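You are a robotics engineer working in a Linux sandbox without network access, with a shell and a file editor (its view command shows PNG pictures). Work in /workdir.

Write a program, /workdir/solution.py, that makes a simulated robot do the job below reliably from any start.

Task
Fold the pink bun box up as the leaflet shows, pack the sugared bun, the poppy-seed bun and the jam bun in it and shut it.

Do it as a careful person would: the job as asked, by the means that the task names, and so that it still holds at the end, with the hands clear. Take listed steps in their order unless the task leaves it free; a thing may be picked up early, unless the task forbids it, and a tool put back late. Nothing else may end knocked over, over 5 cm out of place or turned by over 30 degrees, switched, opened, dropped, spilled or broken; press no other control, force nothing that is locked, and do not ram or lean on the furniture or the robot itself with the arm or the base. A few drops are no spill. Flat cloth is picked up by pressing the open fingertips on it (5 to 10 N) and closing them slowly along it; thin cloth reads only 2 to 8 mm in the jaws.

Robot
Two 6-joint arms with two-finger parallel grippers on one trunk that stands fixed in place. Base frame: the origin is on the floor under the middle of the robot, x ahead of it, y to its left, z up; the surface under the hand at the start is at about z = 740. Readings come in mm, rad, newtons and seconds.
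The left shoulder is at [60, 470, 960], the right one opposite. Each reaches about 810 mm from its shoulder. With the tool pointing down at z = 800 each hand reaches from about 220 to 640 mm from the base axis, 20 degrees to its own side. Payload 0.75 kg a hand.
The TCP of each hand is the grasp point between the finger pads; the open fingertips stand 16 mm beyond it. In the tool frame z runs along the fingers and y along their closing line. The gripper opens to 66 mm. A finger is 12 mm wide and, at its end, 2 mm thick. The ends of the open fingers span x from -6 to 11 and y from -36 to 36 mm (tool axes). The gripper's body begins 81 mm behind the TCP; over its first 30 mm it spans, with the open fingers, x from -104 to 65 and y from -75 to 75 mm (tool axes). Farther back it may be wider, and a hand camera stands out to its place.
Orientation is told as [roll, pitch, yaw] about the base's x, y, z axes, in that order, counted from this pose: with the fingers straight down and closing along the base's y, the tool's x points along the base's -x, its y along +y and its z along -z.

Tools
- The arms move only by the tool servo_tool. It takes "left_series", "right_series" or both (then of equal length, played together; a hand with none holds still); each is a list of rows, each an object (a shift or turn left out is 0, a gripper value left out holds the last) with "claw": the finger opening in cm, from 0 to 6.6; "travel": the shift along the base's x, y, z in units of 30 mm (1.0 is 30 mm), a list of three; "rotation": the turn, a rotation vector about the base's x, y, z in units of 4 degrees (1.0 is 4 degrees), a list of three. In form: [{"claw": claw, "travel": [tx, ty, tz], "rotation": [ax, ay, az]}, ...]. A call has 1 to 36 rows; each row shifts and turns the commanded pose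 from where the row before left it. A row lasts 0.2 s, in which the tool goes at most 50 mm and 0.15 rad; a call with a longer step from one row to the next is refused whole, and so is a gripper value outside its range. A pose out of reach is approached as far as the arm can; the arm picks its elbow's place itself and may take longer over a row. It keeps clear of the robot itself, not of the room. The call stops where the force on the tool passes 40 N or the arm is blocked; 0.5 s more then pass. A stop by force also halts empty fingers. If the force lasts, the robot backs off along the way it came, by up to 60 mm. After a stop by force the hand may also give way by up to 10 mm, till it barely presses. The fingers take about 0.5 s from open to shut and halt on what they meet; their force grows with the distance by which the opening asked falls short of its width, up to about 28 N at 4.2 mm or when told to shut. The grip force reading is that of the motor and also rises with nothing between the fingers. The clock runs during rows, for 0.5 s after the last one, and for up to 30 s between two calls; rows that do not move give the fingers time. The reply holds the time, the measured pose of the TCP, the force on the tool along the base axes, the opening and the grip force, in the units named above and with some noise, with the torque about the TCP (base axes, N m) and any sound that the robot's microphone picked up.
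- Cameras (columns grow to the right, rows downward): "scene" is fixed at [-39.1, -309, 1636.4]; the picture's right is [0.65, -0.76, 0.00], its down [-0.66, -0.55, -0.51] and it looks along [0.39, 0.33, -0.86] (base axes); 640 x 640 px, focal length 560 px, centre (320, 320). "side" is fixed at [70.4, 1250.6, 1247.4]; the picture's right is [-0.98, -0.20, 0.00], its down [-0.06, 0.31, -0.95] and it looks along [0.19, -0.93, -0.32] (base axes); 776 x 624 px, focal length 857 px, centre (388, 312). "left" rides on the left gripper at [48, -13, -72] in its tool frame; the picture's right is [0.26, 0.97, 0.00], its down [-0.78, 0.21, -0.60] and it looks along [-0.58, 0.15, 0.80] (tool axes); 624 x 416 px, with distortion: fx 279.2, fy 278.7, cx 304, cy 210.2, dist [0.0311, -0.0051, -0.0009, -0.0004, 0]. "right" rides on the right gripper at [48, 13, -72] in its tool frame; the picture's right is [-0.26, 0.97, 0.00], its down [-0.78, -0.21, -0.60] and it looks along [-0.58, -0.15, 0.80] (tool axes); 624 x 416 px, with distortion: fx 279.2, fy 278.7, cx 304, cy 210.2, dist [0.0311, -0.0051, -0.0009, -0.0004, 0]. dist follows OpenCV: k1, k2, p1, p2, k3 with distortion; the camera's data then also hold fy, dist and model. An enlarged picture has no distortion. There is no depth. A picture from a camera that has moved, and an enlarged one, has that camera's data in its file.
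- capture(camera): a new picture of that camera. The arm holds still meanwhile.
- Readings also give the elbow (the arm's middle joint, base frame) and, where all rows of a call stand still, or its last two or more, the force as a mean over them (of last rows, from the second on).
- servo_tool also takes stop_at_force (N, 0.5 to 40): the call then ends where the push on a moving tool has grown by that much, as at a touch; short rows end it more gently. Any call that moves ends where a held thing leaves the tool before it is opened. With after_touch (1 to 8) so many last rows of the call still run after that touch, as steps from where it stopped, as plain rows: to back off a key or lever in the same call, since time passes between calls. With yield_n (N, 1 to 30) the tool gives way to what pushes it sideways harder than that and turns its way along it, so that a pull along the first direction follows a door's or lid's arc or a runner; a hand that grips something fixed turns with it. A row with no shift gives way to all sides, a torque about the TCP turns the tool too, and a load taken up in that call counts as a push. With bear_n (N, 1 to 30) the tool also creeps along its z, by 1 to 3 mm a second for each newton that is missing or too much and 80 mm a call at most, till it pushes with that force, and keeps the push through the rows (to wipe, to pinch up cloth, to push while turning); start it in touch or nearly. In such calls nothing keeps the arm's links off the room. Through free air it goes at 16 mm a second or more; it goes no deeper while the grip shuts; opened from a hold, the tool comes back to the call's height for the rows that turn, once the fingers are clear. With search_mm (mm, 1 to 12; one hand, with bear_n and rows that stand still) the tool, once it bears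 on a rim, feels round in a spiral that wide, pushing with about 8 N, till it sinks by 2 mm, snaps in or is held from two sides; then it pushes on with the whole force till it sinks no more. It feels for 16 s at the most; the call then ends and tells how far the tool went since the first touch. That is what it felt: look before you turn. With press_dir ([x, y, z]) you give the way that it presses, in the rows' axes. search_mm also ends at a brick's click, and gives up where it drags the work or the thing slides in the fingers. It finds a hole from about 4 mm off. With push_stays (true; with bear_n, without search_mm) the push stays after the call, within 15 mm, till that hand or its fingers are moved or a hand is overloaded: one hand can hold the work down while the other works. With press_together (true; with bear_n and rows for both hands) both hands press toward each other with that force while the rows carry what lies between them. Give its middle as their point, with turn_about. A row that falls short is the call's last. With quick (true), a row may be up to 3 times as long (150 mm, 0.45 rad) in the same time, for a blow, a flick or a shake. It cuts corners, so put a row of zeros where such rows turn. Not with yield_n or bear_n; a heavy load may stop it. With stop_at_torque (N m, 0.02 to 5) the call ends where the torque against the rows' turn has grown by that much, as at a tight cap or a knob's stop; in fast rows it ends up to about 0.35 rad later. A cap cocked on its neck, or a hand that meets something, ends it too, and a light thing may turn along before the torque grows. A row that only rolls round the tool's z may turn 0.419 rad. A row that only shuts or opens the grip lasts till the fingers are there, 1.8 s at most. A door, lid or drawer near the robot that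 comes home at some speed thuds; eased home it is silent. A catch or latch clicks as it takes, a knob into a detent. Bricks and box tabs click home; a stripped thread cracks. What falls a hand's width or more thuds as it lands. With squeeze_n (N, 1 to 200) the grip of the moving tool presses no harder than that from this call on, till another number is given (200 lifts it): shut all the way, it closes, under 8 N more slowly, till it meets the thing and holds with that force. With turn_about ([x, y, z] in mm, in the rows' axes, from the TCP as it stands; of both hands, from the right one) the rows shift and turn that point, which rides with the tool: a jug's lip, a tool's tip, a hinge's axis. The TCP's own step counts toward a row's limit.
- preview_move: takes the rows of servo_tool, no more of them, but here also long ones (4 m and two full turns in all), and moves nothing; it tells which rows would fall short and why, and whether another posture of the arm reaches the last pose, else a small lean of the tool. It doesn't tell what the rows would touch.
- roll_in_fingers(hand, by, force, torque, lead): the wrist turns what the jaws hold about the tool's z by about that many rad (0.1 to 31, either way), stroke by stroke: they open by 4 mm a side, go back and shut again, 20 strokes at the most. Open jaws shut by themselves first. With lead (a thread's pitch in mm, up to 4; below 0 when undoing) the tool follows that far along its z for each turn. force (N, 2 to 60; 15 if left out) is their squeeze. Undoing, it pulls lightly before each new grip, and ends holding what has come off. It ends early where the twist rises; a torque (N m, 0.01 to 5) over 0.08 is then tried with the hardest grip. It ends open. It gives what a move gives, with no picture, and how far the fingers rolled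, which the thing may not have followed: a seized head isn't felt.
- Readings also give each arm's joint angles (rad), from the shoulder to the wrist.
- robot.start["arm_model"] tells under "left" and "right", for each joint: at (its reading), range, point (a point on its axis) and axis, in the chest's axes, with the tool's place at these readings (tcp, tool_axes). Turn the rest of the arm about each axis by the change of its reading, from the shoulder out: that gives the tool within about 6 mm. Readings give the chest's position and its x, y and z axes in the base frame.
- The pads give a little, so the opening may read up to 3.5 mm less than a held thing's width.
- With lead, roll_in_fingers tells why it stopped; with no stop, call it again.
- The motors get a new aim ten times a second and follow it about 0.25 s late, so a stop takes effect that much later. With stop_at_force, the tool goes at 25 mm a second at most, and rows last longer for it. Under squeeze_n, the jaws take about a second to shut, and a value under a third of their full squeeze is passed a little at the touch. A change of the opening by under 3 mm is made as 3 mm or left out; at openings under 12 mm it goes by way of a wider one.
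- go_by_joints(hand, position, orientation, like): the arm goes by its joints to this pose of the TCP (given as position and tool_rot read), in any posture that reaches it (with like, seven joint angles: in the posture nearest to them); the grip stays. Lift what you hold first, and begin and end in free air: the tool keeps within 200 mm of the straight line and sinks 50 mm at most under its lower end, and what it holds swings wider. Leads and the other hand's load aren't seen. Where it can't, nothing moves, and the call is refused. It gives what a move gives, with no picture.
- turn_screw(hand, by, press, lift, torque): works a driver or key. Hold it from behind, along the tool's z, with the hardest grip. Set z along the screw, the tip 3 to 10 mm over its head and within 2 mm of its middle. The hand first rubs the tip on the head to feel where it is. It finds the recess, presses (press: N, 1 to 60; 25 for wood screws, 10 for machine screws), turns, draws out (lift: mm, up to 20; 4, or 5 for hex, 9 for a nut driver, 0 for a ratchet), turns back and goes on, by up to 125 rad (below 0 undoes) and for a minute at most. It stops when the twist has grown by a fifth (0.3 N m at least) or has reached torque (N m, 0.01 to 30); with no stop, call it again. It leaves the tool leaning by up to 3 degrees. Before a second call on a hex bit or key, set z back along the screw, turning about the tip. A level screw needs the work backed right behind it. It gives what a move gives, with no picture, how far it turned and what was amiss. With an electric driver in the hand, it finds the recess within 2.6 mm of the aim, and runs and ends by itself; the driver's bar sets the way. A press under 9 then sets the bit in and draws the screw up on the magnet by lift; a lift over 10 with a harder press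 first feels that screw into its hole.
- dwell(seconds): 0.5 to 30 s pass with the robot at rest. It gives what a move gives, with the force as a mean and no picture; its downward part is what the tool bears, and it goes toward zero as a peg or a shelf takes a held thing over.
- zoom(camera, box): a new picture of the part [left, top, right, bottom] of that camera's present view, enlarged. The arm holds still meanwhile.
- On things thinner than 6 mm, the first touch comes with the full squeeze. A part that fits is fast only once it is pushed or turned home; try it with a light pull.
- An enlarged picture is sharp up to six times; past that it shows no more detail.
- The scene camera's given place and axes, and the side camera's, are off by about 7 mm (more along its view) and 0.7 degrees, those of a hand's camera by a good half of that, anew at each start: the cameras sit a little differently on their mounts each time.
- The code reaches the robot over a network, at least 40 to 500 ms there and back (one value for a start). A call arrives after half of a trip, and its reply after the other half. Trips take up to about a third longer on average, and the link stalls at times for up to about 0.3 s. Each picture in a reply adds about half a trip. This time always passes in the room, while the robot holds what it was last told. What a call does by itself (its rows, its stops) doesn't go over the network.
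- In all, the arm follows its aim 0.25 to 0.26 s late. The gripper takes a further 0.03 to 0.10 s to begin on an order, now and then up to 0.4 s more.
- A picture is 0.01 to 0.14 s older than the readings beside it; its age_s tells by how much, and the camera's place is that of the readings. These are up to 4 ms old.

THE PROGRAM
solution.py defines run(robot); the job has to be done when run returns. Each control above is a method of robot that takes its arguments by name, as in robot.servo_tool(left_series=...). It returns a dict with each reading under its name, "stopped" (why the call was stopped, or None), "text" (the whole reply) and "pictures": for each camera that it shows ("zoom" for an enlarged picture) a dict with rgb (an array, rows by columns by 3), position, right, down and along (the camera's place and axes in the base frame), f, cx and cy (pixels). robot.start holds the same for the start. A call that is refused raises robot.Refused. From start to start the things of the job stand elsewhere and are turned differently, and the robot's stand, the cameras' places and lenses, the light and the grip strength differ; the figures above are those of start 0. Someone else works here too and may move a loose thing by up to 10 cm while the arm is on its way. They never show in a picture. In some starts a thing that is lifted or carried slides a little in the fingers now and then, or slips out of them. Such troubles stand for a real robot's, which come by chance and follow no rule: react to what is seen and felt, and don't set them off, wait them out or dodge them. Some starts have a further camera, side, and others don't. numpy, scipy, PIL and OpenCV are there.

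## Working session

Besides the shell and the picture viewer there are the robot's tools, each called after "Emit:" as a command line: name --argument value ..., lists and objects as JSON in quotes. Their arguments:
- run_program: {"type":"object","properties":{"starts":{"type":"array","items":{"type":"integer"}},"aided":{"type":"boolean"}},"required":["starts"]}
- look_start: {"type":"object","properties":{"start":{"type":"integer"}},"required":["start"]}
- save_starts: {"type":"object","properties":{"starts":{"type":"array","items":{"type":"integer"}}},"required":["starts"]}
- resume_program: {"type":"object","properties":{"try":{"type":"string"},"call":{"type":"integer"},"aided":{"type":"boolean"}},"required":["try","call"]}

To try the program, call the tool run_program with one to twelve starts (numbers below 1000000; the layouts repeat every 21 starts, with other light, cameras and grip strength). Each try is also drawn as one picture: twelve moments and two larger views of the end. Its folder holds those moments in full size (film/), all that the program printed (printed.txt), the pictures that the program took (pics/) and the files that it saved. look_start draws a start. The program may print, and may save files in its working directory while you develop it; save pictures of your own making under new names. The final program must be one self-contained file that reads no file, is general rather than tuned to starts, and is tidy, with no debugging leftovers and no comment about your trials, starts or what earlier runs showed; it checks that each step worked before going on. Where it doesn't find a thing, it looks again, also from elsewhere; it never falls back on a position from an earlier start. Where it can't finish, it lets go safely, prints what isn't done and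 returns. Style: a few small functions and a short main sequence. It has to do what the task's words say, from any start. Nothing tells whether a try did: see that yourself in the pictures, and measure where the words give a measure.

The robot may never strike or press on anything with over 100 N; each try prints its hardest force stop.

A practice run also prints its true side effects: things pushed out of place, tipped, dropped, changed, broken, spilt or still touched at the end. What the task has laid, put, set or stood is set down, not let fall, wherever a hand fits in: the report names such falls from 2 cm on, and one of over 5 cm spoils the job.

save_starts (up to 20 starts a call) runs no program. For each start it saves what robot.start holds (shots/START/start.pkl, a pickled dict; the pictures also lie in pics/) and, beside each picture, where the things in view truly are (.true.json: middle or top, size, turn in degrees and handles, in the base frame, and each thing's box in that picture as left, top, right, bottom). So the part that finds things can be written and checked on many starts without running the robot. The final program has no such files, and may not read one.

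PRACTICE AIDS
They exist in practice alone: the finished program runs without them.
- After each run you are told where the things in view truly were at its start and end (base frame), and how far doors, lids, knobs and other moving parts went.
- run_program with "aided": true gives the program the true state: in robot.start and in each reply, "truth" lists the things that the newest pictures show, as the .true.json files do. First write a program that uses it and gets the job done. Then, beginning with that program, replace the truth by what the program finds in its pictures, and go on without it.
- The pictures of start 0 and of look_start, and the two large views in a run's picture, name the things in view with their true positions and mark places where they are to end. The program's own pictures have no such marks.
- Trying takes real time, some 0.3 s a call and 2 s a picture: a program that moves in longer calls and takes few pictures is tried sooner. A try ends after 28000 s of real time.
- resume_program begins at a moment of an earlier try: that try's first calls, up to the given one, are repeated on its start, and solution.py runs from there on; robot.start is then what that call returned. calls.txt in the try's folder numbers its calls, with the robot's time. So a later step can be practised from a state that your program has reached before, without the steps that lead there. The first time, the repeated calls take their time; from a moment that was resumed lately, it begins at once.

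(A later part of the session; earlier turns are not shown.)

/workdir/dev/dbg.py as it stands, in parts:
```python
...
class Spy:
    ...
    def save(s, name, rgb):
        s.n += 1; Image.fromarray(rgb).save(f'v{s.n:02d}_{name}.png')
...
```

Emit:
run_program --starts '[300,301,302,303,304,305,306,307,308,309,310,311]'

```text
start 300: the program ran to its end; ended at 1872 s after 869 calls; force stops 0; side effects: none; picture: runs/105_start300/film.png
truly, at the start (base frame, mm): pink bun box middle [376.0, 36.0, 741.0], turned -103.0 degrees; sugared bun middle [561.0, -217.0, 762.0], turned -29.0 degrees; pink bun box inside top [380.0, 35.0, 742.0], turned -103.0 degrees; poppy-seed bun middle [520.0, -292.0, 762.0], turned 41.0 degrees; jam bun middle [479.0, -367.0, 762.0], turned 111.0 degrees; pink bun box front wall middle [294.0, 55.0, 741.0], turned to 0.0 degrees (shut 90.0, open 0.0); bun platter middle [520.0, -292.0, 745.0], turned 151.0 degrees; pink bun box back wall middle [458.0, 18.0, 741.0], turned to -0.0 degrees (shut 90.0, open 0.0); pink bun box left front ear middle [323.0, 178.0, 741.0], turned to -0.0 degrees (shut 90.0, open 0.0); pink bun box left outer wall middle [406.0, 170.0, 741.0], turned to -0.0 degrees (shut 90.0, open 0.0); pink bun box right front ear middle [267.0, -69.0, 741.0], turned to -0.0 degrees (shut 90.0, open 0.0); pink bun box left wall top middle [413.0, 202.0, 741.0], turned to 0.0 degrees (shut 90.0, open 0.0); pink bun box right outer wall middle [346.0, -97.0, 741.0], turned to -0.0 degrees (shut 90.0, open 0.0); pink bun box left back ear middle [484.0, 142.0, 741.0], turned to 0.0 degrees (shut 90.0, open 0.0); kefir jar lid middle [470.0, -582.0, 747.0], turned 90.0 degrees; pink bun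 box right back ear middle [429.0, -106.0, 741.0], turned to 0.0 degrees (shut 90.0, open 0.0)
truly, at the end (base frame, mm): pink bun box middle [366.0, 49.0, 741.0], turned -98.0 degrees; sugared bun middle [394.0, 104.0, 754.0], turned -59.0 degrees; pink bun box inside top [370.0, 49.0, 742.0], turned -98.0 degrees; poppy-seed bun middle [376.0, -12.0, 754.0], turned 73.0 degrees; jam bun middle [368.0, 50.0, 754.0], turned 96.0 degrees
truly, parts that move: pink bun box front wall turns from 90 (shut) to 0 (open) degrees: 0 at the start, 0 to 149.8 on the way, 89.4 at the end; pink bun box back wall turns from 90 (shut) to 0 (open) degrees: -0 at the start, -0.2 to 91.2 on the way, 91 at the end; pink bun box left front ear turns from 90 (shut) to 0 (open) degrees: -0 at the start, -27.7 to 172 on the way, 89.5 at the end; pink bun box left outer wall turns from 90 (shut) to 0 (open) degrees: -0 at the start, -0.7 to 90.4 on the way, 89.6 at the end; pink bun box right front ear turns from 90 (shut) to 0 (open) degrees: -0 at the start, -27.7 to 170.1 on the way, 89.5 at the end; pink bun box left wall top turns from 90 (shut) to 0 (open) degrees: 0 at the start, -0.2 to 89.6 on the way, 88.1 at the end; pink bun box right outer wall turns from 90 (shut) to 0 (open) degrees: -0 at the start, -0.2 to 90.4 on the way, 89.6 at the end; pink bun box left back ear turns from 90 (shut) to 0 (open) degrees: 0 at the start, 0 to 168 on the way, 89.5 at the end
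The box is folded, packed and shut.

start 301: the program ran to its end; ended at 1982 s after 1030 calls; force stops 0; side effects: none; picture: runs/105_start301/film.png
truly, at the start (base frame, mm): pink bun box middle [310.0, 30.0, 741.0], turned -107.0 degrees; sugared bun middle [401.0, -179.0, 763.0], turned 73.0 degrees; pink bun box inside top [314.0, 29.0, 742.0], turned -107.0 degrees; poppy-seed bun middle [482.0, -203.0, 763.0], turned 143.0 degrees; jam bun middle [563.0, -228.0, 763.0], turned -147.0 degrees; pink bun box back wall middle [391.0, 5.0, 741.0], turned to 0.0 degrees (shut 90.0, open 0.0); pink bun box left outer wall middle [351.0, 161.0, 741.0], turned to -0.0 degrees (shut 90.0, open 0.0); pink bun box left back ear middle [427.0, 126.0, 741.0], turned to -0.0 degrees (shut 90.0, open 0.0); pink bun box front wall middle [229.0, 55.0, 741.0], turned to 0.0 degrees (shut 90.0, open 0.0); pink bun box left wall top middle [360.0, 192.0, 741.0], turned to -0.0 degrees (shut 90.0, open 0.0); pink bun box lid middle [470.0, -20.0, 741.0], turned to -0.1 degrees (shut 90.0, open 0.0); pink bun box left front ear middle [268.0, 176.0, 741.0], turned to 0.0 degrees (shut 90.0, open 0.0); pink bun box left lid wing middle [507.0, 95.0, 741.0], turned to -0.0 degrees (shut 90.0, open 0.0); pink bun box right back ear middle [351.0, -116.0, 741.0], turned to -0.0 degrees (shut 90.0, open 0.0); pink bun box right outer wall middle [269.0, -101.0, 741.0], turned to 0.0 degrees (shut 90.0, open 0.0); pink bun box left inner wall middle [370.0, 224.0, 741.0], turned to -0.0 degrees (shut 90.0, open 0.0)
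truly, at the end (base frame, mm): pink bun box middle [349.0, 63.0, 741.0], turned -96.0 degrees; sugared bun middle [378.0, 120.0, 754.0], turned 47.0 degrees; pink bun box inside top [353.0, 62.0, 742.0], turned -96.0 degrees; poppy-seed bun middle [361.0, 4.0, 754.0], turned 129.0 degrees; jam bun middle [351.0, 64.0, 754.0], turned -162.0 degrees; checked towel middle [319.0, 572.0, 760.0], its own corners [[288.0, 641.0, 741.0], [412.0, 592.0, 741.0], [434.0, 497.0, 741.0], [216.0, 552.0, 742.0]], 22% lying open
truly, parts that move: pink bun box back wall turns from 90 (shut) to 0 (open) degrees: 0 at the start, -0.1 to 91.2 on the way, 91.1 at the end; pink bun box left outer wall turns from 90 (shut) to 0 (open) degrees: -0 at the start, -0.4 to 90.5 on the way, 89.6 at the end; pink bun box left back ear turns from 90 (shut) to 0 (open) degrees: -0 at the start, -0 to 168.5 on the way, 89.5 at the end; pink bun box front wall turns from 90 (shut) to 0 (open) degrees: 0 at the start, 0 to 147.8 on the way, 89.3 at the end; pink bun box left wall top turns from 90 (shut) to 0 (open) degrees: -0 at the start, -0 to 87.7 on the way, 86.2 at the end; pink bun box lid turns from 90 (shut) to 0 (open) degrees: -0.1 at the start, -5.1 to 91.2 on the way, 91.2 at the end; pink bun box left front ear turns from 90 (shut) to 0 (open) degrees: 0 at the start, -23.4 to 169.7 on the way, 89.5 at the end; pink bun box left lid wing turns from 90 (shut) to 0 (open) degrees: -0 at the start, -0 to 172 on the way, 96.1 at the end
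The box is folded, packed and shut.

start 302: the program ran to its end; ended at 1646 s after 851 calls; force stops 0; side effects: none; picture: runs/105_start302/film.png
truly, at the start (base frame, mm): pink bun box middle [264.0, 301.0, 741.0], turned -71.0 degrees; sugared bun middle [503.0, -137.0, 762.0], turned -79.0 degrees; pink bun box inside top [268.0, 302.0, 742.0], turned -71.0 degrees; poppy-seed bun middle [419.0, -153.0, 762.0], turned -9.0 degrees; jam bun middle [336.0, -170.0, 762.0], turned 61.0 degrees; pink bun box right back ear middle [385.0, 208.0, 741.0], turned to 0.0 degrees (shut 90.0, open 0.0); pink bun box right outer wall middle [310.0, 171.0, 741.0], turned to -0.0 degrees (shut 90.0, open 0.0); pink bun box right wall top middle [321.0, 140.0, 741.0], turned to 0.0 degrees (shut 90.0, open 0.0); pink bun box right inner wall middle [332.0, 109.0, 741.0], turned to 0.0 degrees (shut 90.0, open 0.0); pink bun box right lid wing middle [464.0, 243.0, 741.0], turned to 0.0 degrees (shut 90.0, open 0.0); pink bun box back wall middle [344.0, 329.0, 741.0], turned to -0.0 degrees (shut 90.0, open 0.0); bun platter middle [419.0, -153.0, 745.0], turned 101.0 degrees; pink bun box right front ear middle [228.0, 154.0, 741.0], turned to -0.0 degrees (shut 90.0, open 0.0); pink bun box lid middle [423.0, 356.0, 741.0], turned to -0.0 degrees (shut 90.0, open 0.0); pink bun box front wall middle [185.0, 273.0, 741.0], turned to 0.0 degrees (shut 90.0, open 0.0); pink bun box tuck flap middle [499.0, 383.0, 741.0], turned to -0.0 degrees (shut 90.0, open 0.0)
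truly, at the end (base frame, mm): pink bun box middle [338.0, 70.0, 741.0], turned -98.0 degrees; sugared bun middle [368.0, 126.0, 754.0], turned -90.0 degrees; pink bun box inside top [342.0, 70.0, 742.0], turned -98.0 degrees; poppy-seed bun middle [348.0, 10.0, 754.0], turned -51.0 degrees; jam bun middle [342.0, 70.0, 754.0], turned 50.0 degrees; checked towel middle [319.0, 672.0, 760.0], its own corners [[289.0, 741.0, 741.0], [413.0, 691.0, 741.0], [435.0, 597.0, 741.0], [216.0, 652.0, 742.0]], 22% lying open
truly, parts that move: pink bun box right back ear turns from 90 (shut) to 0 (open) degrees: 0 at the start, 0 to 172 on the way, 89.5 at the end; pink bun box right outer wall turns from 90 (shut) to 0 (open) degrees: -0 at the start, -0.2 to 90.4 on the way, 89.6 at the end; pink bun box right wall top turns from 90 (shut) to 0 (open) degrees: 0 at the start, -0.1 to 90.8 on the way, 89.7 at the end; pink bun box right inner wall turns from 90 (shut) to 0 (open) degrees: 0 at the start, -0.6 to 155.7 on the way, 89.7 at the end; pink bun box right lid wing turns from 90 (shut) to 0 (open) degrees: 0 at the start, 0 to 172 on the way, 103.2 at the end; pink bun box back wall turns from 90 (shut) to 0 (open) degrees: -0 at the start, -0.1 to 91.2 on the way, 91.2 at the end; pink bun box right front ear turns from 90 (shut) to 0 (open) degrees: -0 at the start, -28.9 to 171.5 on the way, 89.5 at the end; pink bun box lid turns from 90 (shut) to 0 (open) degrees: -0 at the start, -3.7 to 91.1 on the way, 91.1 at the end
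The box is folded, packed and shut.

start 303: the program ran to its end; ended at 2096 s after 930 calls; force stops 0; side effects: none; picture: runs/105_start303/film.png
truly, at the start (base frame, mm): pink bun box middle [327.0, 121.0, 741.0], turned -122.0 degrees; sugared bun middle [575.0, -245.0, 762.0], turned -92.0 degrees; pink bun box inside top [331.0, 119.0, 742.0], turned -122.0 degrees; poppy-seed bun middle [490.0, -243.0, 762.0], turned -22.0 degrees; jam bun middle [405.0, -240.0, 762.0], turned 48.0 degrees; pink bun box back wall middle [399.0, 77.0, 741.0], turned to -0.0 degrees (shut 90.0, open 0.0); pink bun box right lid wing middle [406.0, -71.0, 741.0], turned to 0.0 degrees (shut 90.0, open 0.0); bun platter middle [490.0, -243.0, 745.0], turned 88.0 degrees; pink bun box front wall middle [256.0, 166.0, 741.0], turned to 0.0 degrees (shut 90.0, open 0.0); pink bun box left outer wall middle [400.0, 238.0, 741.0], turned to -0.0 degrees (shut 90.0, open 0.0); pink bun box right back ear middle [330.0, -30.0, 741.0], turned to 0.0 degrees (shut 90.0, open 0.0); pink bun box right outer wall middle [254.0, 5.0, 741.0], turned to -0.0 degrees (shut 90.0, open 0.0); pink bun box left back ear middle [465.0, 185.0, 741.0], turned to 0.0 degrees (shut 90.0, open 0.0); pink bun box left front ear middle [324.0, 273.0, 741.0], turned to -0.0 degrees (shut 90.0, open 0.0); pink bun box right front ear middle [190.0, 58.0, 741.0], turned to -0.0 degrees (shut 90.0, open 0.0); pink bun box lid middle [469.0, 32.0, 741.0], turned to -0.0 degrees (shut 90.0, open 0.0)
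truly, at the end (base frame, mm): pink bun box middle [359.0, 62.0, 741.0], turned -93.0 degrees; sugared bun middle [381.0, 118.0, 754.0], turned -102.0 degrees; pink bun box inside top [363.0, 61.0, 742.0], turned -93.0 degrees; poppy-seed bun middle [373.0, 3.0, 754.0], turned -30.0 degrees; jam bun middle [359.0, 61.0, 754.0], turned 42.0 degrees
truly, parts that move: pink bun box back wall turns from 90 (shut) to 0 (open) degrees: -0 at the start, -0.2 to 91.2 on the way, 91.1 at the end; pink bun box right lid wing turns from 90 (shut) to 0 (open) degrees: 0 at the start, 0 to 172 on the way, 103.2 at the end; pink bun box front wall turns from 90 (shut) to 0 (open) degrees: 0 at the start, 0 to 151.6 on the way, 89.3 at the end; pink bun box left outer wall turns from 90 (shut) to 0 (open) degrees: -0 at the start, -0.2 to 90.4 on the way, 89.6 at the end; pink bun box right back ear turns from 90 (shut) to 0 (open) degrees: 0 at the start, 0 to 162.9 on the way, 89.5 at the end; pink bun box right outer wall turns from 90 (shut) to 0 (open) degrees: -0 at the start, -0.1 to 90.4 on the way, 89.6 at the end; pink bun box left back ear turns from 90 (shut) to 0 (open) degrees: 0 at the start, 0 to 165.7 on the way, 89.5 at the end; pink bun box left front ear turns from 90 (shut) to 0 (open) degrees: -0 at the start, -33.4 to 170.5 on the way, 89.5 at the end
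The box is folded, packed and shut.

start 304: the program ran to its end; ended at 1909 s after 901 calls; force stops 0; side effects: none; picture: runs/105_start304/film.png
truly, at the start (base frame, mm): pink bun box middle [320.0, 189.0, 741.0], turned -112.0 degrees; sugared bun middle [425.0, -266.0, 762.0], turned -126.0 degrees; pink bun box inside top [324.0, 188.0, 742.0], turned -112.0 degrees; poppy-seed bun middle [357.0, -216.0, 762.0], turned -56.0 degrees; jam bun middle [289.0, -165.0, 762.0], turned 14.0 degrees; bun platter middle [357.0, -216.0, 745.0], turned 54.0 degrees; pink bun box back wall middle [399.0, 158.0, 741.0], turned to -0.0 degrees (shut 90.0, open 0.0); pink bun box right outer wall middle [269.0, 62.0, 741.0], turned to -0.0 degrees (shut 90.0, open 0.0); pink bun box right back ear middle [349.0, 41.0, 741.0], turned to 0.0 degrees (shut 90.0, open 0.0); pink bun box right wall top middle [256.0, 31.0, 741.0], turned to 0.0 degrees (shut 90.0, open 0.0); pink bun box front wall middle [242.0, 221.0, 741.0], turned to 0.0 degrees (shut 90.0, open 0.0); pink bun box right front ear middle [196.0, 103.0, 741.0], turned to -0.0 degrees (shut 90.0, open 0.0); pink bun box lid middle [476.0, 126.0, 741.0], turned to -0.0 degrees (shut 90.0, open 0.0); pink bun box right inner wall middle [244.0, 1.0, 741.0], turned to 0.0 degrees (shut 90.0, open 0.0); pink bun box right lid wing middle [432.0, 14.0, 741.0], turned to 0.0 degrees (shut 90.0, open 0.0); pink bun box left back ear middle [444.0, 276.0, 741.0], turned to 0.0 degrees (shut 90.0, open 0.0)
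truly, at the end (base frame, mm): pink bun box middle [352.0, 53.0, 741.0], turned -97.0 degrees; sugared bun middle [382.0, 108.0, 754.0], turned -137.0 degrees; pink bun box inside top [356.0, 52.0, 742.0], turned -97.0 degrees; poppy-seed bun middle [366.0, -10.0, 754.0], turned -68.0 degrees; jam bun middle [355.0, 53.0, 754.0], turned 61.0 degrees; checked towel middle [319.0, 622.0, 760.0], its own corners [[288.0, 691.0, 741.0], [412.0, 642.0, 741.0], [434.0, 547.0, 741.0], [216.0, 602.0, 742.0]], 22% lying open
truly, parts that move: pink bun box back wall turns from 90 (shut) to 0 (open) degrees: -0 at the start, -0.1 to 91.2 on the way, 91.2 at the end; pink bun box right outer wall turns from 90 (shut) to 0 (open) degrees: -0 at the start, -0.2 to 90.4 on the way, 89.6 at the end; pink bun box right back ear turns from 90 (shut) to 0 (open) degrees: 0 at the start, 0 to 172 on the way, 89.5 at the end; pink bun box right wall top turns from 90 (shut) to 0 (open) degrees: 0 at the start, -2.3 to 94.3 on the way, 89.2 at the end; pink bun box front wall turns from 90 (shut) to 0 (open) degrees: 0 at the start, 0 to 146.6 on the way, 89.2 at the end; pink bun box right front ear turns from 90 (shut) to 0 (open) degrees: -0 at the start, -19.8 to 169.5 on the way, 89.5 at the end; pink bun box lid turns from 90 (shut) to 0 (open) degrees: -0 at the start, -4.7 to 91.1 on the way, 91.1 at the end; pink bun box right inner wall turns from 90 (shut) to 0 (open) degrees: 0 at the start, -0.4 to 155.8 on the way, 90.1 at the end
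The box is folded, packed and shut.

start 305: the program ran to its end; ended at 1863 s after 959 calls; force stops 0; side effects: none; picture: runs/105_start305/film.png
truly, at the start (base frame, mm): pink bun box middle [328.0, 246.0, 741.0], turned -99.0 degrees; sugared bun middle [493.0, -21.0, 762.0], turned 63.0 degrees; pink bun box inside top [332.0, 246.0, 742.0], turned -99.0 degrees; poppy-seed bun middle [569.0, -60.0, 762.0], turned 133.0 degrees; jam bun middle [645.0, -99.0, 762.0], turned -157.0 degrees; pink bun box left back ear middle [429.0, 359.0, 741.0], turned to 0.0 degrees (shut 90.0, open 0.0); pink bun box back wall middle [412.0, 234.0, 741.0], turned to -0.0 degrees (shut 90.0, open 0.0); pink bun box left lid wing middle [513.0, 340.0, 741.0], turned to 0.0 degrees (shut 90.0, open 0.0); pink bun box lid middle [494.0, 221.0, 741.0], turned to -0.0 degrees (shut 90.0, open 0.0); pink bun box left outer wall middle [348.0, 382.0, 741.0], turned to -0.0 degrees (shut 90.0, open 0.0); pink bun box left wall top middle [353.0, 415.0, 741.0], turned to 0.0 degrees (shut 90.0, open 0.0); pink bun box left inner wall middle [358.0, 447.0, 741.0], turned to 0.0 degrees (shut 90.0, open 0.0); pink bun box right inner wall middle [298.0, 45.0, 741.0], turned to 0.0 degrees (shut 90.0, open 0.0); pink bun box tuck flap middle [573.0, 209.0, 741.0], turned to -0.0 degrees (shut 90.0, open 0.0); pink bun box right wall top middle [303.0, 78.0, 741.0], turned to 0.0 degrees (shut 90.0, open 0.0); pink bun box left front ear middle [265.0, 384.0, 741.0], turned to -0.0 degrees (shut 90.0, open 0.0)
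truly, at the end (base frame, mm): pink bun box middle [344.0, 67.0, 741.0], turned -94.0 degrees; sugared bun middle [370.0, 124.0, 754.0], turned 52.0 degrees; pink bun box inside top [348.0, 67.0, 742.0], turned -94.0 degrees; poppy-seed bun middle [361.0, 7.0, 754.0], turned 98.0 degrees; jam bun middle [341.0, 67.0, 754.0], turned 174.0 degrees
truly, parts that move: pink bun box left back ear turns from 90 (shut) to 0 (open) degrees: 0 at the start, 0 to 167.1 on the way, 89.5 at the end; pink bun box back wall turns from 90 (shut) to 0 (open) degrees: -0 at the start, -0.2 to 91.2 on the way, 91.2 at the end; pink bun box left lid wing turns from 90 (shut) to 0 (open) degrees: 0 at the start, 0 to 168.7 on the way, 97.6 at the end; pink bun box lid turns from 90 (shut) to 0 (open) degrees: -0 at the start, -4.8 to 91.1 on the way, 91.1 at the end; pink bun box left outer wall turns from 90 (shut) to 0 (open) degrees: -0 at the start, -0.3 to 90.5 on the way, 89.6 at the end; pink bun box left wall top turns from 90 (shut) to 0 (open) degrees: 0 at the start, 0 to 87.9 on the way, 85.4 at the end; pink bun box left inner wall turns from 90 (shut) to 0 (open) degrees: 0 at the start, 0 to 155.6 on the way, 93.8 at the end; pink bun box right inner wall turns from 90 (shut) to 0 (open) degrees: 0 at the start, -0.3 to 155.9 on the way, 89.4 at the end
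The box is folded, packed and shut.

start 306: the program ran to its end; ended at 1652 s after 910 calls; force stops 0; side effects: none; picture: runs/105_start306/film.png
truly, at the start (base frame, mm): pink bun box middle [281.0, 60.0, 741.0], turned -56.0 degrees; sugared bun middle [431.0, -313.0, 762.0], turned 52.0 degrees; pink bun box inside top [284.0, 62.0, 742.0], turned -56.0 degrees; poppy-seed bun middle [498.0, -365.0, 762.0], turned 122.0 degrees; jam bun middle [565.0, -417.0, 762.0], turned -168.0 degrees; pink bun box right outer wall middle [358.0, -53.0, 741.0], turned to -0.0 degrees (shut 90.0, open 0.0); pink bun box right front ear middle [283.0, -91.0, 741.0], turned to -0.0 degrees (shut 90.0, open 0.0); pink bun box front wall middle [211.0, 13.0, 741.0], turned to 0.0 degrees (shut 90.0, open 0.0); pink bun box right wall top middle [376.0, -81.0, 741.0], turned to 0.0 degrees (shut 90.0, open 0.0); pink bun box right back ear middle [421.0, 1.0, 741.0], turned to 0.0 degrees (shut 90.0, open 0.0); pink bun box back wall middle [351.0, 107.0, 741.0], turned to -0.0 degrees (shut 90.0, open 0.0); pink bun box right inner wall middle [394.0, -108.0, 741.0], turned to 0.0 degrees (shut 90.0, open 0.0); pink bun box left front ear middle [141.0, 119.0, 741.0], turned to -0.0 degrees (shut 90.0, open 0.0); pink bun box left outer wall middle [204.0, 174.0, 741.0], turned to -0.0 degrees (shut 90.0, open 0.0); pink bun box right lid wing middle [489.0, 54.0, 741.0], turned to 0.0 degrees (shut 90.0, open 0.0); pink bun box lid middle [420.0, 154.0, 741.0], turned to -0.0 degrees (shut 90.0, open 0.0)
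truly, at the end (base frame, mm): pink bun box middle [359.0, 50.0, 741.0], turned -97.0 degrees; sugared bun middle [393.0, 110.0, 754.0], turned 46.0 degrees; pink bun box inside top [363.0, 49.0, 742.0], turned -97.0 degrees; poppy-seed bun middle [369.0, -9.0, 754.0], turned 111.0 degrees; jam bun middle [359.0, 52.0, 754.0], turned -161.0 degrees
truly, parts that move: pink bun box right outer wall turns from 90 (shut) to 0 (open) degrees: -0 at the start, -0.2 to 90.5 on the way, 89.6 at the end; pink bun box right front ear turns from 90 (shut) to 0 (open) degrees: -0 at the start, -24.9 to 170.3 on the way, 89.5 at the end; pink bun box front wall turns from 90 (shut) to 0 (open) degrees: 0 at the start, 0 to 146.7 on the way, 89.2 at the end; pink bun box right wall top turns from 90 (shut) to 0 (open) degrees: 0 at the start, -0.3 to 92.5 on the way, 91.1 at the end; pink bun box right back ear turns from 90 (shut) to 0 (open) degrees: 0 at the start, 0 to 172 on the way, 89.7 at the end; pink bun box back wall turns from 90 (shut) to 0 (open) degrees: -0 at the start, -0.1 to 91.2 on the way, 91.2 at the end; pink bun box right inner wall turns from 90 (shut) to 0 (open) degrees: 0 at the start, -0.5 to 155.8 on the way, 88.2 at the end; pink bun box left front ear turns from 90 (shut) to 0 (open) degrees: -0 at the start, -20.4 to 170.1 on the way, 89.5 at the end
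The box is folded, packed and shut.

start 307: the program ran to its end; ended at 1553 s after 848 calls; force stops 0; side effects: none; picture: runs/105_start307/film.png
truly, at the start (base frame, mm): pink bun box middle [340.0, 68.0, 741.0], turned -75.0 degrees; sugared bun middle [525.0, -277.0, 762.0], turned -173.0 degrees; pink bun box inside top [344.0, 69.0, 742.0], turned -75.0 degrees; poppy-seed bun middle [515.0, -193.0, 762.0], turned -103.0 degrees; jam bun middle [504.0, -109.0, 762.0], turned -33.0 degrees; pink bun box back wall middle [422.0, 90.0, 741.0], turned to -0.0 degrees (shut 90.0, open 0.0); pink bun box front wall middle [259.0, 46.0, 741.0], turned to 0.0 degrees (shut 90.0, open 0.0); pink bun box left outer wall middle [305.0, 200.0, 741.0], turned to -0.0 degrees (shut 90.0, open 0.0); pink bun box left back ear middle [387.0, 212.0, 741.0], turned to 0.0 degrees (shut 90.0, open 0.0); pink bun box left front ear middle [227.0, 169.0, 741.0], turned to -0.0 degrees (shut 90.0, open 0.0); bun platter middle [515.0, -193.0, 745.0], turned 7.0 degrees; pink bun box right inner wall middle [393.0, -128.0, 741.0], turned to 0.0 degrees (shut 90.0, open 0.0); pink bun box left wall top middle [296.0, 232.0, 741.0], turned to 0.0 degrees (shut 90.0, open 0.0); pink bun box right outer wall middle [376.0, -64.0, 741.0], turned to -0.0 degrees (shut 90.0, open 0.0); pink bun box lid middle [502.0, 112.0, 741.0], turned to -0.0 degrees (shut 90.0, open 0.0); pink bun box right back ear middle [453.0, -33.0, 741.0], turned to 0.0 degrees (shut 90.0, open 0.0)
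truly, at the end (base frame, mm): pink bun box middle [352.0, 55.0, 741.0], turned -95.0 degrees; sugared bun middle [378.0, 113.0, 754.0], turned 176.0 degrees; pink bun box inside top [356.0, 55.0, 742.0], turned -95.0 degrees; poppy-seed bun middle [367.0, -5.0, 754.0], turned -129.0 degrees; jam bun middle [354.0, 57.0, 754.0], turned -56.0 degrees
truly, parts that move: pink bun box back wall turns from 90 (shut) to 0 (open) degrees: -0 at the start, -0.1 to 91.2 on the way, 90.9 at the end; pink bun box front wall turns from 90 (shut) to 0 (open) degrees: 0 at the start, 0 to 150.1 on the way, 89.4 at the end; pink bun box left outer wall turns from 90 (shut) to 0 (open) degrees: -0 at the start, -1 to 90.5 on the way, 89.6 at the end; pink bun box left back ear turns from 90 (shut) to 0 (open) degrees: 0 at the start, 0 to 169 on the way, 89.5 at the end; pink bun box left front ear turns from 90 (shut) to 0 (open) degrees: -0 at the start, -27.7 to 172 on the way, 89.5 at the end; pink bun box right inner wall turns from 90 (shut) to 0 (open) degrees: 0 at the start, -0.6 to 156 on the way, 89.1 at the end; pink bun box left wall top turns from 90 (shut) to 0 (open) degrees: 0 at the start, -0.1 to 88.1 on the way, 86.6 at the end; pink bun box right outer wall turns from 90 (shut) to 0 (open) degrees: -0 at the start, -0.1 to 90.4 on the way, 89.6 at the end
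The box is folded, packed and shut.

start 308: the program ran to its end; ended at 1634 s after 853 calls; force stops 0; side effects: none; picture: runs/105_start308/film.png
truly, at the start (base frame, mm): pink bun box middle [319.0, 96.0, 741.0], turned -82.0 degrees; sugared bun middle [524.0, -184.0, 762.0], turned 21.0 degrees; pink bun box inside top [323.0, 96.0, 742.0], turned -82.0 degrees; poppy-seed bun middle [554.0, -263.0, 762.0], turned 91.0 degrees; jam bun middle [584.0, -342.0, 762.0], turned 161.0 degrees; pink bun box back wall middle [402.0, 108.0, 741.0], turned to -0.0 degrees (shut 90.0, open 0.0); pink bun box front wall middle [235.0, 84.0, 741.0], turned to 0.0 degrees (shut 90.0, open 0.0); pink bun box right outer wall middle [338.0, -40.0, 741.0], turned to -0.0 degrees (shut 90.0, open 0.0); pink bun box left outer wall middle [299.0, 232.0, 741.0], turned to -0.0 degrees (shut 90.0, open 0.0); pink bun box right back ear middle [418.0, -18.0, 741.0], turned to 0.0 degrees (shut 90.0, open 0.0); pink bun box left back ear middle [383.0, 233.0, 741.0], turned to 0.0 degrees (shut 90.0, open 0.0); pink bun box lid middle [485.0, 119.0, 741.0], turned to -0.0 degrees (shut 90.0, open 0.0); pink bun box right front ear middle [254.0, -41.0, 741.0], turned to -0.0 degrees (shut 90.0, open 0.0); pink bun box left front ear middle [219.0, 210.0, 741.0], turned to -0.0 degrees (shut 90.0, open 0.0); pink bun box right wall top middle [342.0, -73.0, 741.0], turned to 0.0 degrees (shut 90.0, open 0.0); pink bun box left wall top middle [295.0, 264.0, 741.0], turned to 0.0 degrees (shut 90.0, open 0.0)
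truly, at the end (base frame, mm): pink bun box middle [361.0, 40.0, 741.0], turned -100.0 degrees; sugared bun middle [393.0, 95.0, 754.0], turned 4.0 degrees; pink bun box inside top [365.0, 39.0, 742.0], turned -100.0 degrees; poppy-seed bun middle [368.0, -19.0, 754.0], turned 71.0 degrees; jam bun middle [360.0, 44.0, 754.0], turned 145.0 degrees
truly, parts that move: pink bun box back wall turns from 90 (shut) to 0 (open) degrees: -0 at the start, -0.2 to 91.2 on the way, 91 at the end; pink bun box front wall turns from 90 (shut) to 0 (open) degrees: 0 at the start, 0 to 149.5 on the way, 89.4 at the end; pink bun box right outer wall turns from 90 (shut) to 0 (open) degrees: -0 at the start, -0.1 to 90.4 on the way, 89.6 at the end; pink bun box left outer wall turns from 90 (shut) to 0 (open) degrees: -0 at the start, -0.6 to 90.6 on the way, 89.6 at the end; pink bun box right back ear turns from 90 (shut) to 0 (open) degrees: 0 at the start, 0 to 171 on the way, 89.5 at the end; pink bun box left back ear turns from 90 (shut) to 0 (open) degrees: 0 at the start, 0 to 172 on the way, 89.5 at the end; pink bun box lid turns from 90 (shut) to 0 (open) degrees: -0 at the start, -5.1 to 91.5 on the way, 91.2 at the end; pink bun box right front ear turns from 90 (shut) to 0 (open) degrees: -0 at the start, -27.7 to 172 on the way, 89.5 at the end
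The box is folded, packed and shut.

start 309: the program ran to its end; ended at 1761 s after 883 calls; force stops 0; side effects: none; picture: runs/105_start309/film.png
truly, at the start (base frame, mm): pink bun box middle [352.0, 149.0, 741.0], turned -66.0 degrees; sugared bun middle [440.0, -178.0, 762.0], turned -62.0 degrees; pink bun box inside top [356.0, 150.0, 742.0], turned -66.0 degrees; poppy-seed bun middle [365.0, -217.0, 762.0], turned 8.0 degrees; jam bun middle [289.0, -256.0, 762.0], turned 78.0 degrees; pink bun box back wall middle [430.0, 182.0, 741.0], turned to -0.0 degrees (shut 90.0, open 0.0); bun platter middle [365.0, -217.0, 745.0], turned 118.0 degrees; pink bun box front wall middle [275.0, 115.0, 741.0], turned to 0.0 degrees (shut 90.0, open 0.0); pink bun box left back ear middle [378.0, 298.0, 741.0], turned to 0.0 degrees (shut 90.0, open 0.0); pink bun box lid middle [506.0, 216.0, 741.0], turned to -0.0 degrees (shut 90.0, open 0.0); pink bun box left outer wall middle [298.0, 274.0, 741.0], turned to -0.0 degrees (shut 90.0, open 0.0); pink bun box right back ear middle [479.0, 65.0, 741.0], turned to 0.0 degrees (shut 90.0, open 0.0); pink bun box right outer wall middle [407.0, 23.0, 741.0], turned to -0.0 degrees (shut 90.0, open 0.0); pink bun box left wall top middle [284.0, 305.0, 741.0], turned to 0.0 degrees (shut 90.0, open 0.0); pink bun box left front ear middle [226.0, 232.0, 741.0], turned to -0.0 degrees (shut 90.0, open 0.0); pink bun box left lid wing middle [459.0, 327.0, 741.0], turned to 0.0 degrees (shut 90.0, open 0.0)
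truly, at the end (base frame, mm): pink bun box middle [364.0, 49.0, 741.0], turned -92.0 degrees; sugared bun middle [387.0, 111.0, 754.0], turned -88.0 degrees; pink bun box inside top [368.0, 49.0, 742.0], turned -92.0 degrees; poppy-seed bun middle [384.0, -11.0, 754.0], turned 0.0 degrees; jam bun middle [368.0, 52.0, 754.0], turned 148.0 degrees
truly, parts that move: pink bun box back wall turns from 90 (shut) to 0 (open) degrees: -0 at the start, -0.1 to 91.2 on the way, 91 at the end; pink bun box front wall turns from 90 (shut) to 0 (open) degrees: 0 at the start, 0 to 150.1 on the way, 89.4 at the end; pink bun box left back ear turns from 90 (shut) to 0 (open) degrees: 0 at the start, 0 to 167.9 on the way, 89.5 at the end; pink bun box lid turns from 90 (shut) to 0 (open) degrees: -0 at the start, -5.6 to 91.3 on the way, 91.2 at the end; pink bun box left outer wall turns from 90 (shut) to 0 (open) degrees: -0 at the start, -0.2 to 90.4 on the way, 89.6 at the end; pink bun box right back ear turns from 90 (shut) to 0 (open) degrees: 0 at the start, 0 to 166.5 on the way, 89.5 at the end; pink bun box right outer wall turns from 90 (shut) to 0 (open) degrees: -0 at the start, -0.1 to 90.4 on the way, 89.6 at the end; pink bun box left wall top turns from 90 (shut) to 0 (open) degrees: 0 at the start, 0 to 90.3 on the way, 89 at the end
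The box is folded, packed and shut.

start 310: the program ran to its end; ended at 1661 s after 836 calls; force stops 0; side effects: none; picture: runs/105_start310/film.png
truly, at the start (base frame, mm): pink bun box middle [273.0, 157.0, 741.0], turned -74.0 degrees; sugared bun middle [449.0, -291.0, 762.0], turned 157.0 degrees; pink bun box inside top [277.0, 158.0, 742.0], turned -74.0 degrees; poppy-seed bun middle [483.0, -213.0, 762.0], turned -133.0 degrees; jam bun middle [517.0, -135.0, 762.0], turned -63.0 degrees; pink bun box right back ear middle [387.0, 57.0, 741.0], turned to 0.0 degrees (shut 90.0, open 0.0); pink bun box right outer wall middle [310.0, 25.0, 741.0], turned to -0.0 degrees (shut 90.0, open 0.0); pink bun box right wall top middle [319.0, -7.0, 741.0], turned to 0.0 degrees (shut 90.0, open 0.0); pink bun box back wall middle [355.0, 179.0, 741.0], turned to -0.0 degrees (shut 90.0, open 0.0); pink bun box right inner wall middle [328.0, -39.0, 741.0], turned to 0.0 degrees (shut 90.0, open 0.0); pink bun box right lid wing middle [468.0, 86.0, 741.0], turned to 0.0 degrees (shut 90.0, open 0.0); pink bun box right front ear middle [227.0, 12.0, 741.0], turned to -0.0 degrees (shut 90.0, open 0.0); pink bun box lid middle [435.0, 202.0, 741.0], turned to -0.0 degrees (shut 90.0, open 0.0); pink bun box front wall middle [192.0, 134.0, 741.0], turned to 0.0 degrees (shut 90.0, open 0.0); pink bun box tuck flap middle [512.0, 223.0, 741.0], turned to -0.0 degrees (shut 90.0, open 0.0); bun platter middle [483.0, -213.0, 745.0], turned -23.0 degrees
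truly, at the end (base frame, mm): pink bun box middle [354.0, 53.0, 741.0], turned -94.0 degrees; sugared bun middle [382.0, 111.0, 754.0], turned 147.0 degrees; pink bun box inside top [358.0, 53.0, 742.0], turned -94.0 degrees; poppy-seed bun middle [369.0, -8.0, 754.0], turned -144.0 degrees; jam bun middle [356.0, 51.0, 754.0], turned -80.0 degrees; checked towel middle [319.0, 572.0, 760.0], its own corners [[289.0, 641.0, 741.0], [413.0, 591.0, 741.0], [435.0, 497.0, 741.0], [216.0, 552.0, 742.0]], 22% lying open
truly, parts that move: pink bun box right back ear turns from 90 (shut) to 0 (open) degrees: 0 at the start, 0 to 166.9 on the way, 89.5 at the end; pink bun box right outer wall turns from 90 (shut) to 0 (open) degrees: -0 at the start, -0.1 to 90.4 on the way, 89.6 at the end; pink bun box right wall top turns from 90 (shut) to 0 (open) degrees: 0 at the start, -0.2 to 90.6 on the way, 88.1 at the end; pink bun box back wall turns from 90 (shut) to 0 (open) degrees: -0 at the start, -0.1 to 91.2 on the way, 91.2 at the end; pink bun box right inner wall turns from 90 (shut) to 0 (open) degrees: 0 at the start, -0.3 to 155.8 on the way, 91.2 at the end; pink bun box right lid wing turns from 90 (shut) to 0 (open) degrees: 0 at the start, 0 to 172 on the way, 103.2 at the end; pink bun box right front ear turns from 90 (shut) to 0 (open) degrees: -0 at the start, -27.7 to 171 on the way, 89.5 at the end; pink bun box lid turns from 90 (shut) to 0 (open) degrees: -0 at the start, -5.5 to 91 on the way, 91 at the end
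The box is folded, packed and shut.

start 311: the program ran to its end; ended at 1940 s after 893 calls; force stops 0; side effects: none; picture: runs/105_start311/film.png
truly, at the start (base frame, mm): pink bun box middle [292.0, 184.0, 741.0], turned -72.0 degrees; sugared bun middle [419.0, -98.0, 762.0], turned 16.0 degrees; pink bun box inside top [296.0, 185.0, 742.0], turned -72.0 degrees; poppy-seed bun middle [442.0, -180.0, 762.0], turned 86.0 degrees; jam bun middle [465.0, -262.0, 762.0], turned 156.0 degrees; pink bun box back wall middle [372.0, 210.0, 741.0], turned to -0.0 degrees (shut 90.0, open 0.0); pink bun box lid middle [451.0, 237.0, 741.0], turned to -0.0 degrees (shut 90.0, open 0.0); pink bun box right back ear middle [410.0, 89.0, 741.0], turned to 0.0 degrees (shut 90.0, open 0.0); pink bun box right lid wing middle [490.0, 122.0, 741.0], turned to 0.0 degrees (shut 90.0, open 0.0); pink bun box right outer wall middle [335.0, 54.0, 741.0], turned to -0.0 degrees (shut 90.0, open 0.0); pink bun box left back ear middle [331.0, 330.0, 741.0], turned to 0.0 degrees (shut 90.0, open 0.0); pink bun box front wall middle [212.0, 157.0, 741.0], turned to 0.0 degrees (shut 90.0, open 0.0); pink bun box left lid wing middle [414.0, 352.0, 741.0], turned to 0.0 degrees (shut 90.0, open 0.0); pink bun box right wall top middle [345.0, 22.0, 741.0], turned to 0.0 degrees (shut 90.0, open 0.0); pink bun box tuck flap middle [527.0, 262.0, 741.0], turned to -0.0 degrees (shut 90.0, open 0.0); pink bun box left outer wall middle [249.0, 314.0, 741.0], turned to -0.0 degrees (shut 90.0, open 0.0)
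truly, at the end (base frame, mm): pink bun box middle [345.0, 68.0, 741.0], turned -95.0 degrees; sugared bun middle [371.0, 129.0, 754.0], turned 6.0 degrees; pink bun box inside top [349.0, 68.0, 742.0], turned -95.0 degrees; poppy-seed bun middle [358.0, 7.0, 754.0], turned 78.0 degrees; jam bun middle [346.0, 68.0, 754.0], turned 150.0 degrees; checked towel middle [319.0, 622.0, 760.0], its own corners [[289.0, 691.0, 741.0], [413.0, 641.0, 741.0], [435.0, 547.0, 741.0], [216.0, 602.0, 742.0]], 22% lying open
truly, parts that move: pink bun box back wall turns from 90 (shut) to 0 (open) degrees: -0 at the start, -0.1 to 91.2 on the way, 91.2 at the end; pink bun box lid turns from 90 (shut) to 0 (open) degrees: -0 at the start, -6 to 91 on the way, 91 at the end; pink bun box right back ear turns from 90 (shut) to 0 (open) degrees: 0 at the start, 0 to 172 on the way, 89.5 at the end; pink bun box right lid wing turns from 90 (shut) to 0 (open) degrees: 0 at the start, 0 to 172 on the way, 102.8 at the end; pink bun box right outer wall turns from 90 (shut) to 0 (open) degrees: -0 at the start, -0.1 to 90.4 on the way, 89.6 at the end; pink bun box left back ear turns from 90 (shut) to 0 (open) degrees: 0 at the start, 0 to 167.1 on the way, 89.5 at the end; pink bun box front wall turns from 90 (shut) to 0 (open) degrees: 0 at the start, 0 to 150.6 on the way, 89.2 at the end; pink bun box left lid wing turns from 90 (shut) to 0 (open) degrees: 0 at the start, 0 to 167 on the way, 96.9 at the end
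The box is folded, packed and shut.
```

```bash
cd /workdir; cp final.py final_105.py; cp -r dev dev_105; ls runs/105_start300/film runs/105_start300 ; ls runs/105_start300/pics | tail -4; cat mont.py
```

```text
runs/105_start300:
calls.txt
film
film.png
pics
printed.txt
solution.py

runs/105_start300/film:
00_0s.png
01_73s.png
02_156s.png
03_250s.png
04_488s.png
05_678s.png
06_894s.png
07_1080s.png
08_1396s.png
09_1604s.png
10_1754s.png
11_1872s.png
919_left.json
919_left.png
920_scene.json
920_scene.png
import sys
from PIL import Image, ImageDraw
def mont(files,out='pics/a.png',cols=None,w=None):
    ims=[Image.open(f).convert('RGB') for f in files]
    n=len(ims); cols=cols or (1 if n==1 else 2 if n<=4 else 3 if n<=9 else 4)
    w=w or min(max(m.width for m in ims),1200//cols)
    ims=[m.resize((w,int(m.height*w/m.width)),Image.LANCZOS) for m in ims]
    rows=[ims[i:i+cols] for i in range(0,n,cols)]
    W=Image.new('RGB',(w*cols,sum(max(m.height for m in r) for r in rows)))
    y=0;k=0
    for r in rows:
        for i,m in enumerate(r):
            ImageDraw.Draw(m).text((4,4),files[k].split('/')[-1],fill=(255,255,0));k+=1
            W.paste(m,(i*w,y))
        y+=max(m.height for m in r)
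    W.save(out)
if __name__=='__main__':
    a=sys.argv[1:];kw={}
    while a[0].startswith('-'):
        k=a.pop(0);v=a.pop(0)
        if k=='-c':kw['cols']=int(v)
        if k=='-w':kw['w']=int(v)
        if k=='-o':kw['out']=v
    mont(a,**kw)
```

View /workdir/runs/105_start300/film.png

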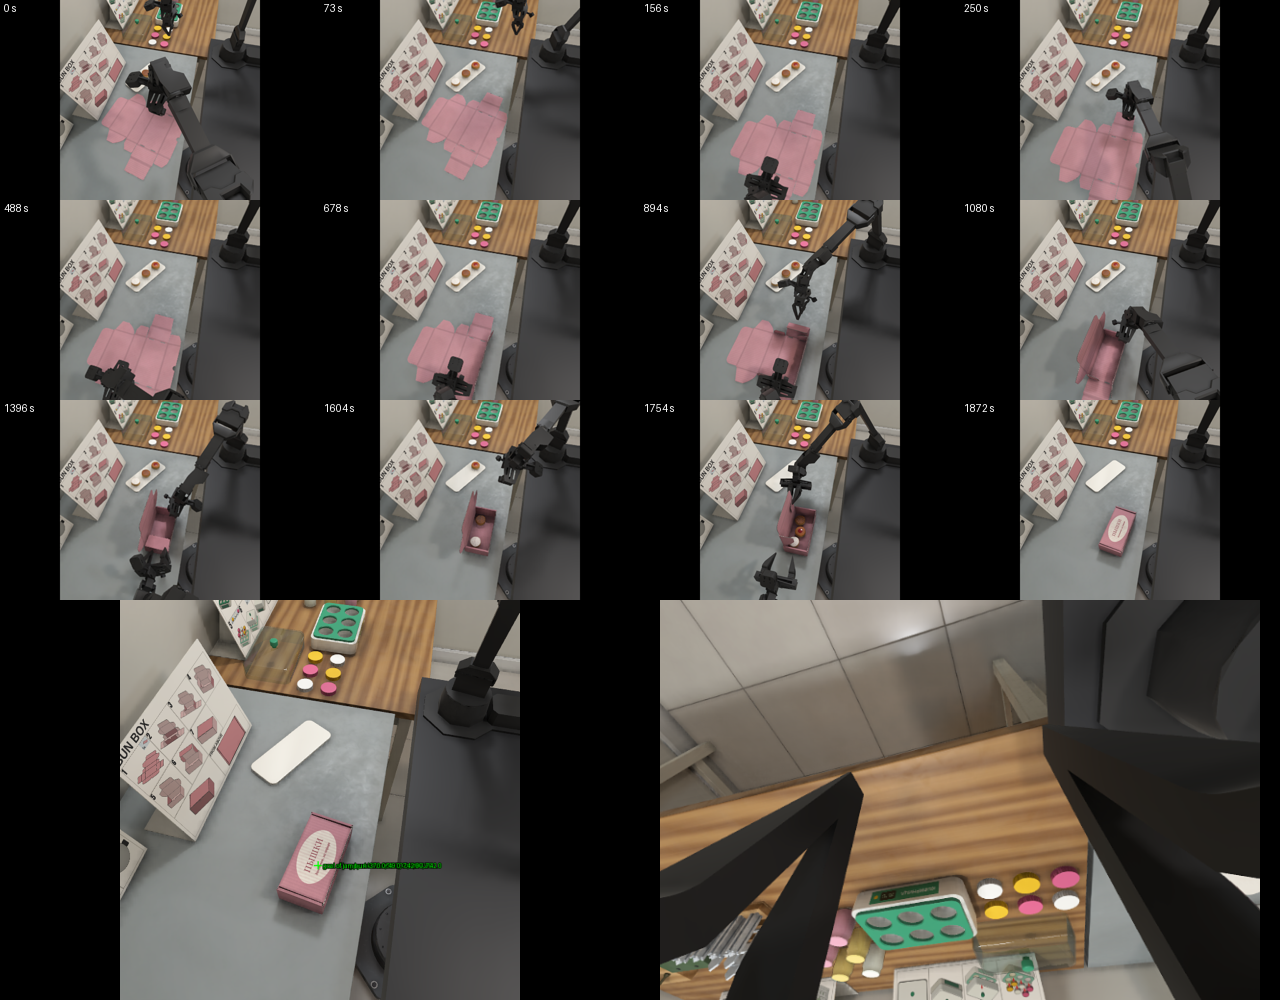

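```bash
cd /workdir; python3 - <<'EOF'
import glob,numpy as np,cv2
from PIL import Image,ImageDraw
W=Image.new('RGB',(1200,900))
for k,d in enumerate(sorted(glob.glob('runs/105_*'))):
    f=sorted(glob.glob(d+'/film/*.png'))[-1]
    im=Image.open(f).convert('RGB'); a=np.asarray(im).astype(float)
    g=a.mean(2)+15; pink=(a[...,0]-a[...,1])/g; yel=(a[...,1]-a[...,2])/g
    m=cv2.morphologyEx(((pink>0.15)&(yel<0.3*pink)).astype(np.uint8),cv2.MORPH_CLOSE,np.ones((9,9)))
    n,l,s,c=cv2.connectedComponentsWithStats(m); i=1+s[1:,4].argmax(); x,y=c[i]; h=int(max(s[i,2],s[i,3])*0.75)
    t=im.crop((int(x-h),int(y-h),int(x+h),int(y+h))).resize((300,300),Image.LANCZOS); ImageDraw.Draw(t).text((4,4),d[-3:],fill=(255,255,0))
    W.paste(t,(k%4*300,k//4*300))
W.save('pics/a.png')
EOF
```

```text
(no output)
```

View /workdir/pics/a.png

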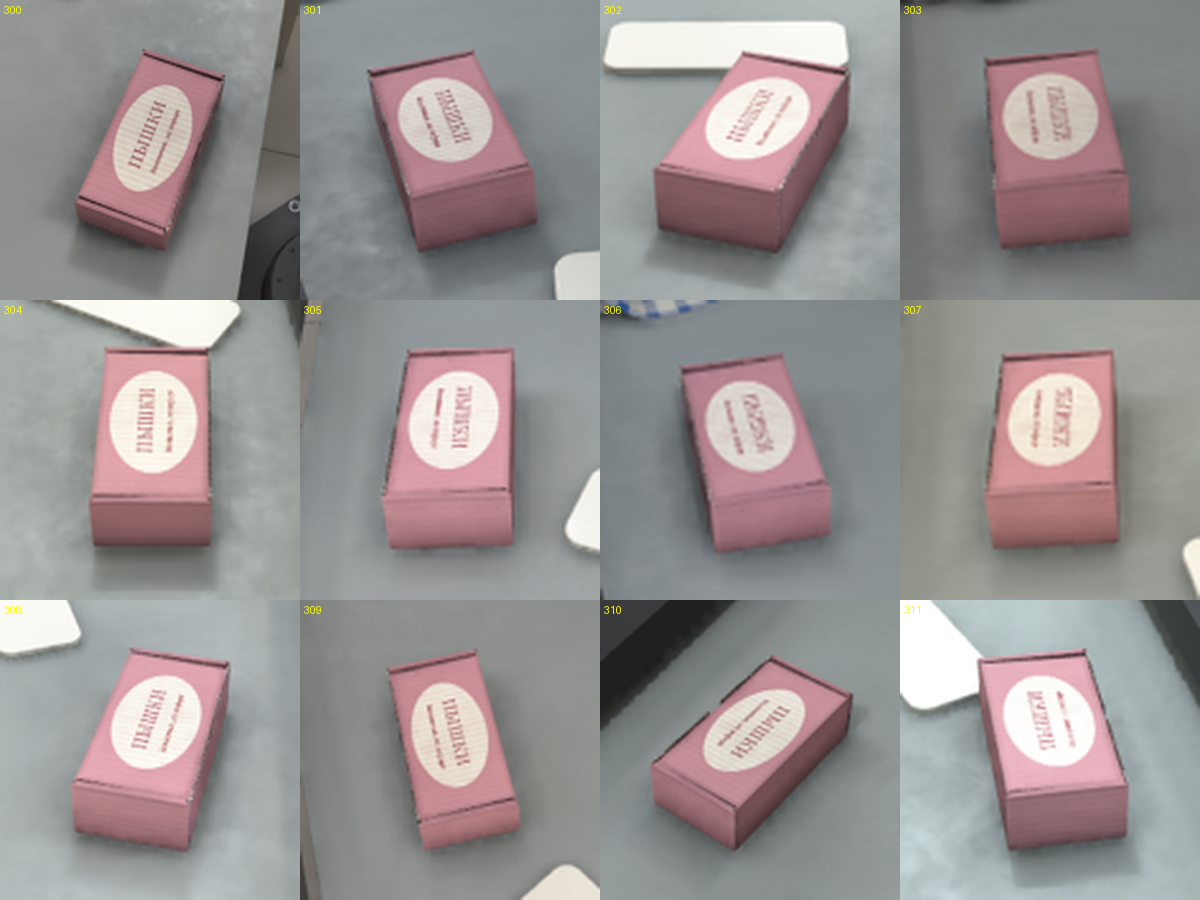

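```bash
cd /workdir; ls pics | head -50; ls pics | wc -l; find . -iname "*leaf*" | head; cat runs/105_start301/printed.txt | head
```

```text
a.png
all.png
b.png
leaf.png
4
./pics/leaf.png
The box is folded, packed and shut.
```

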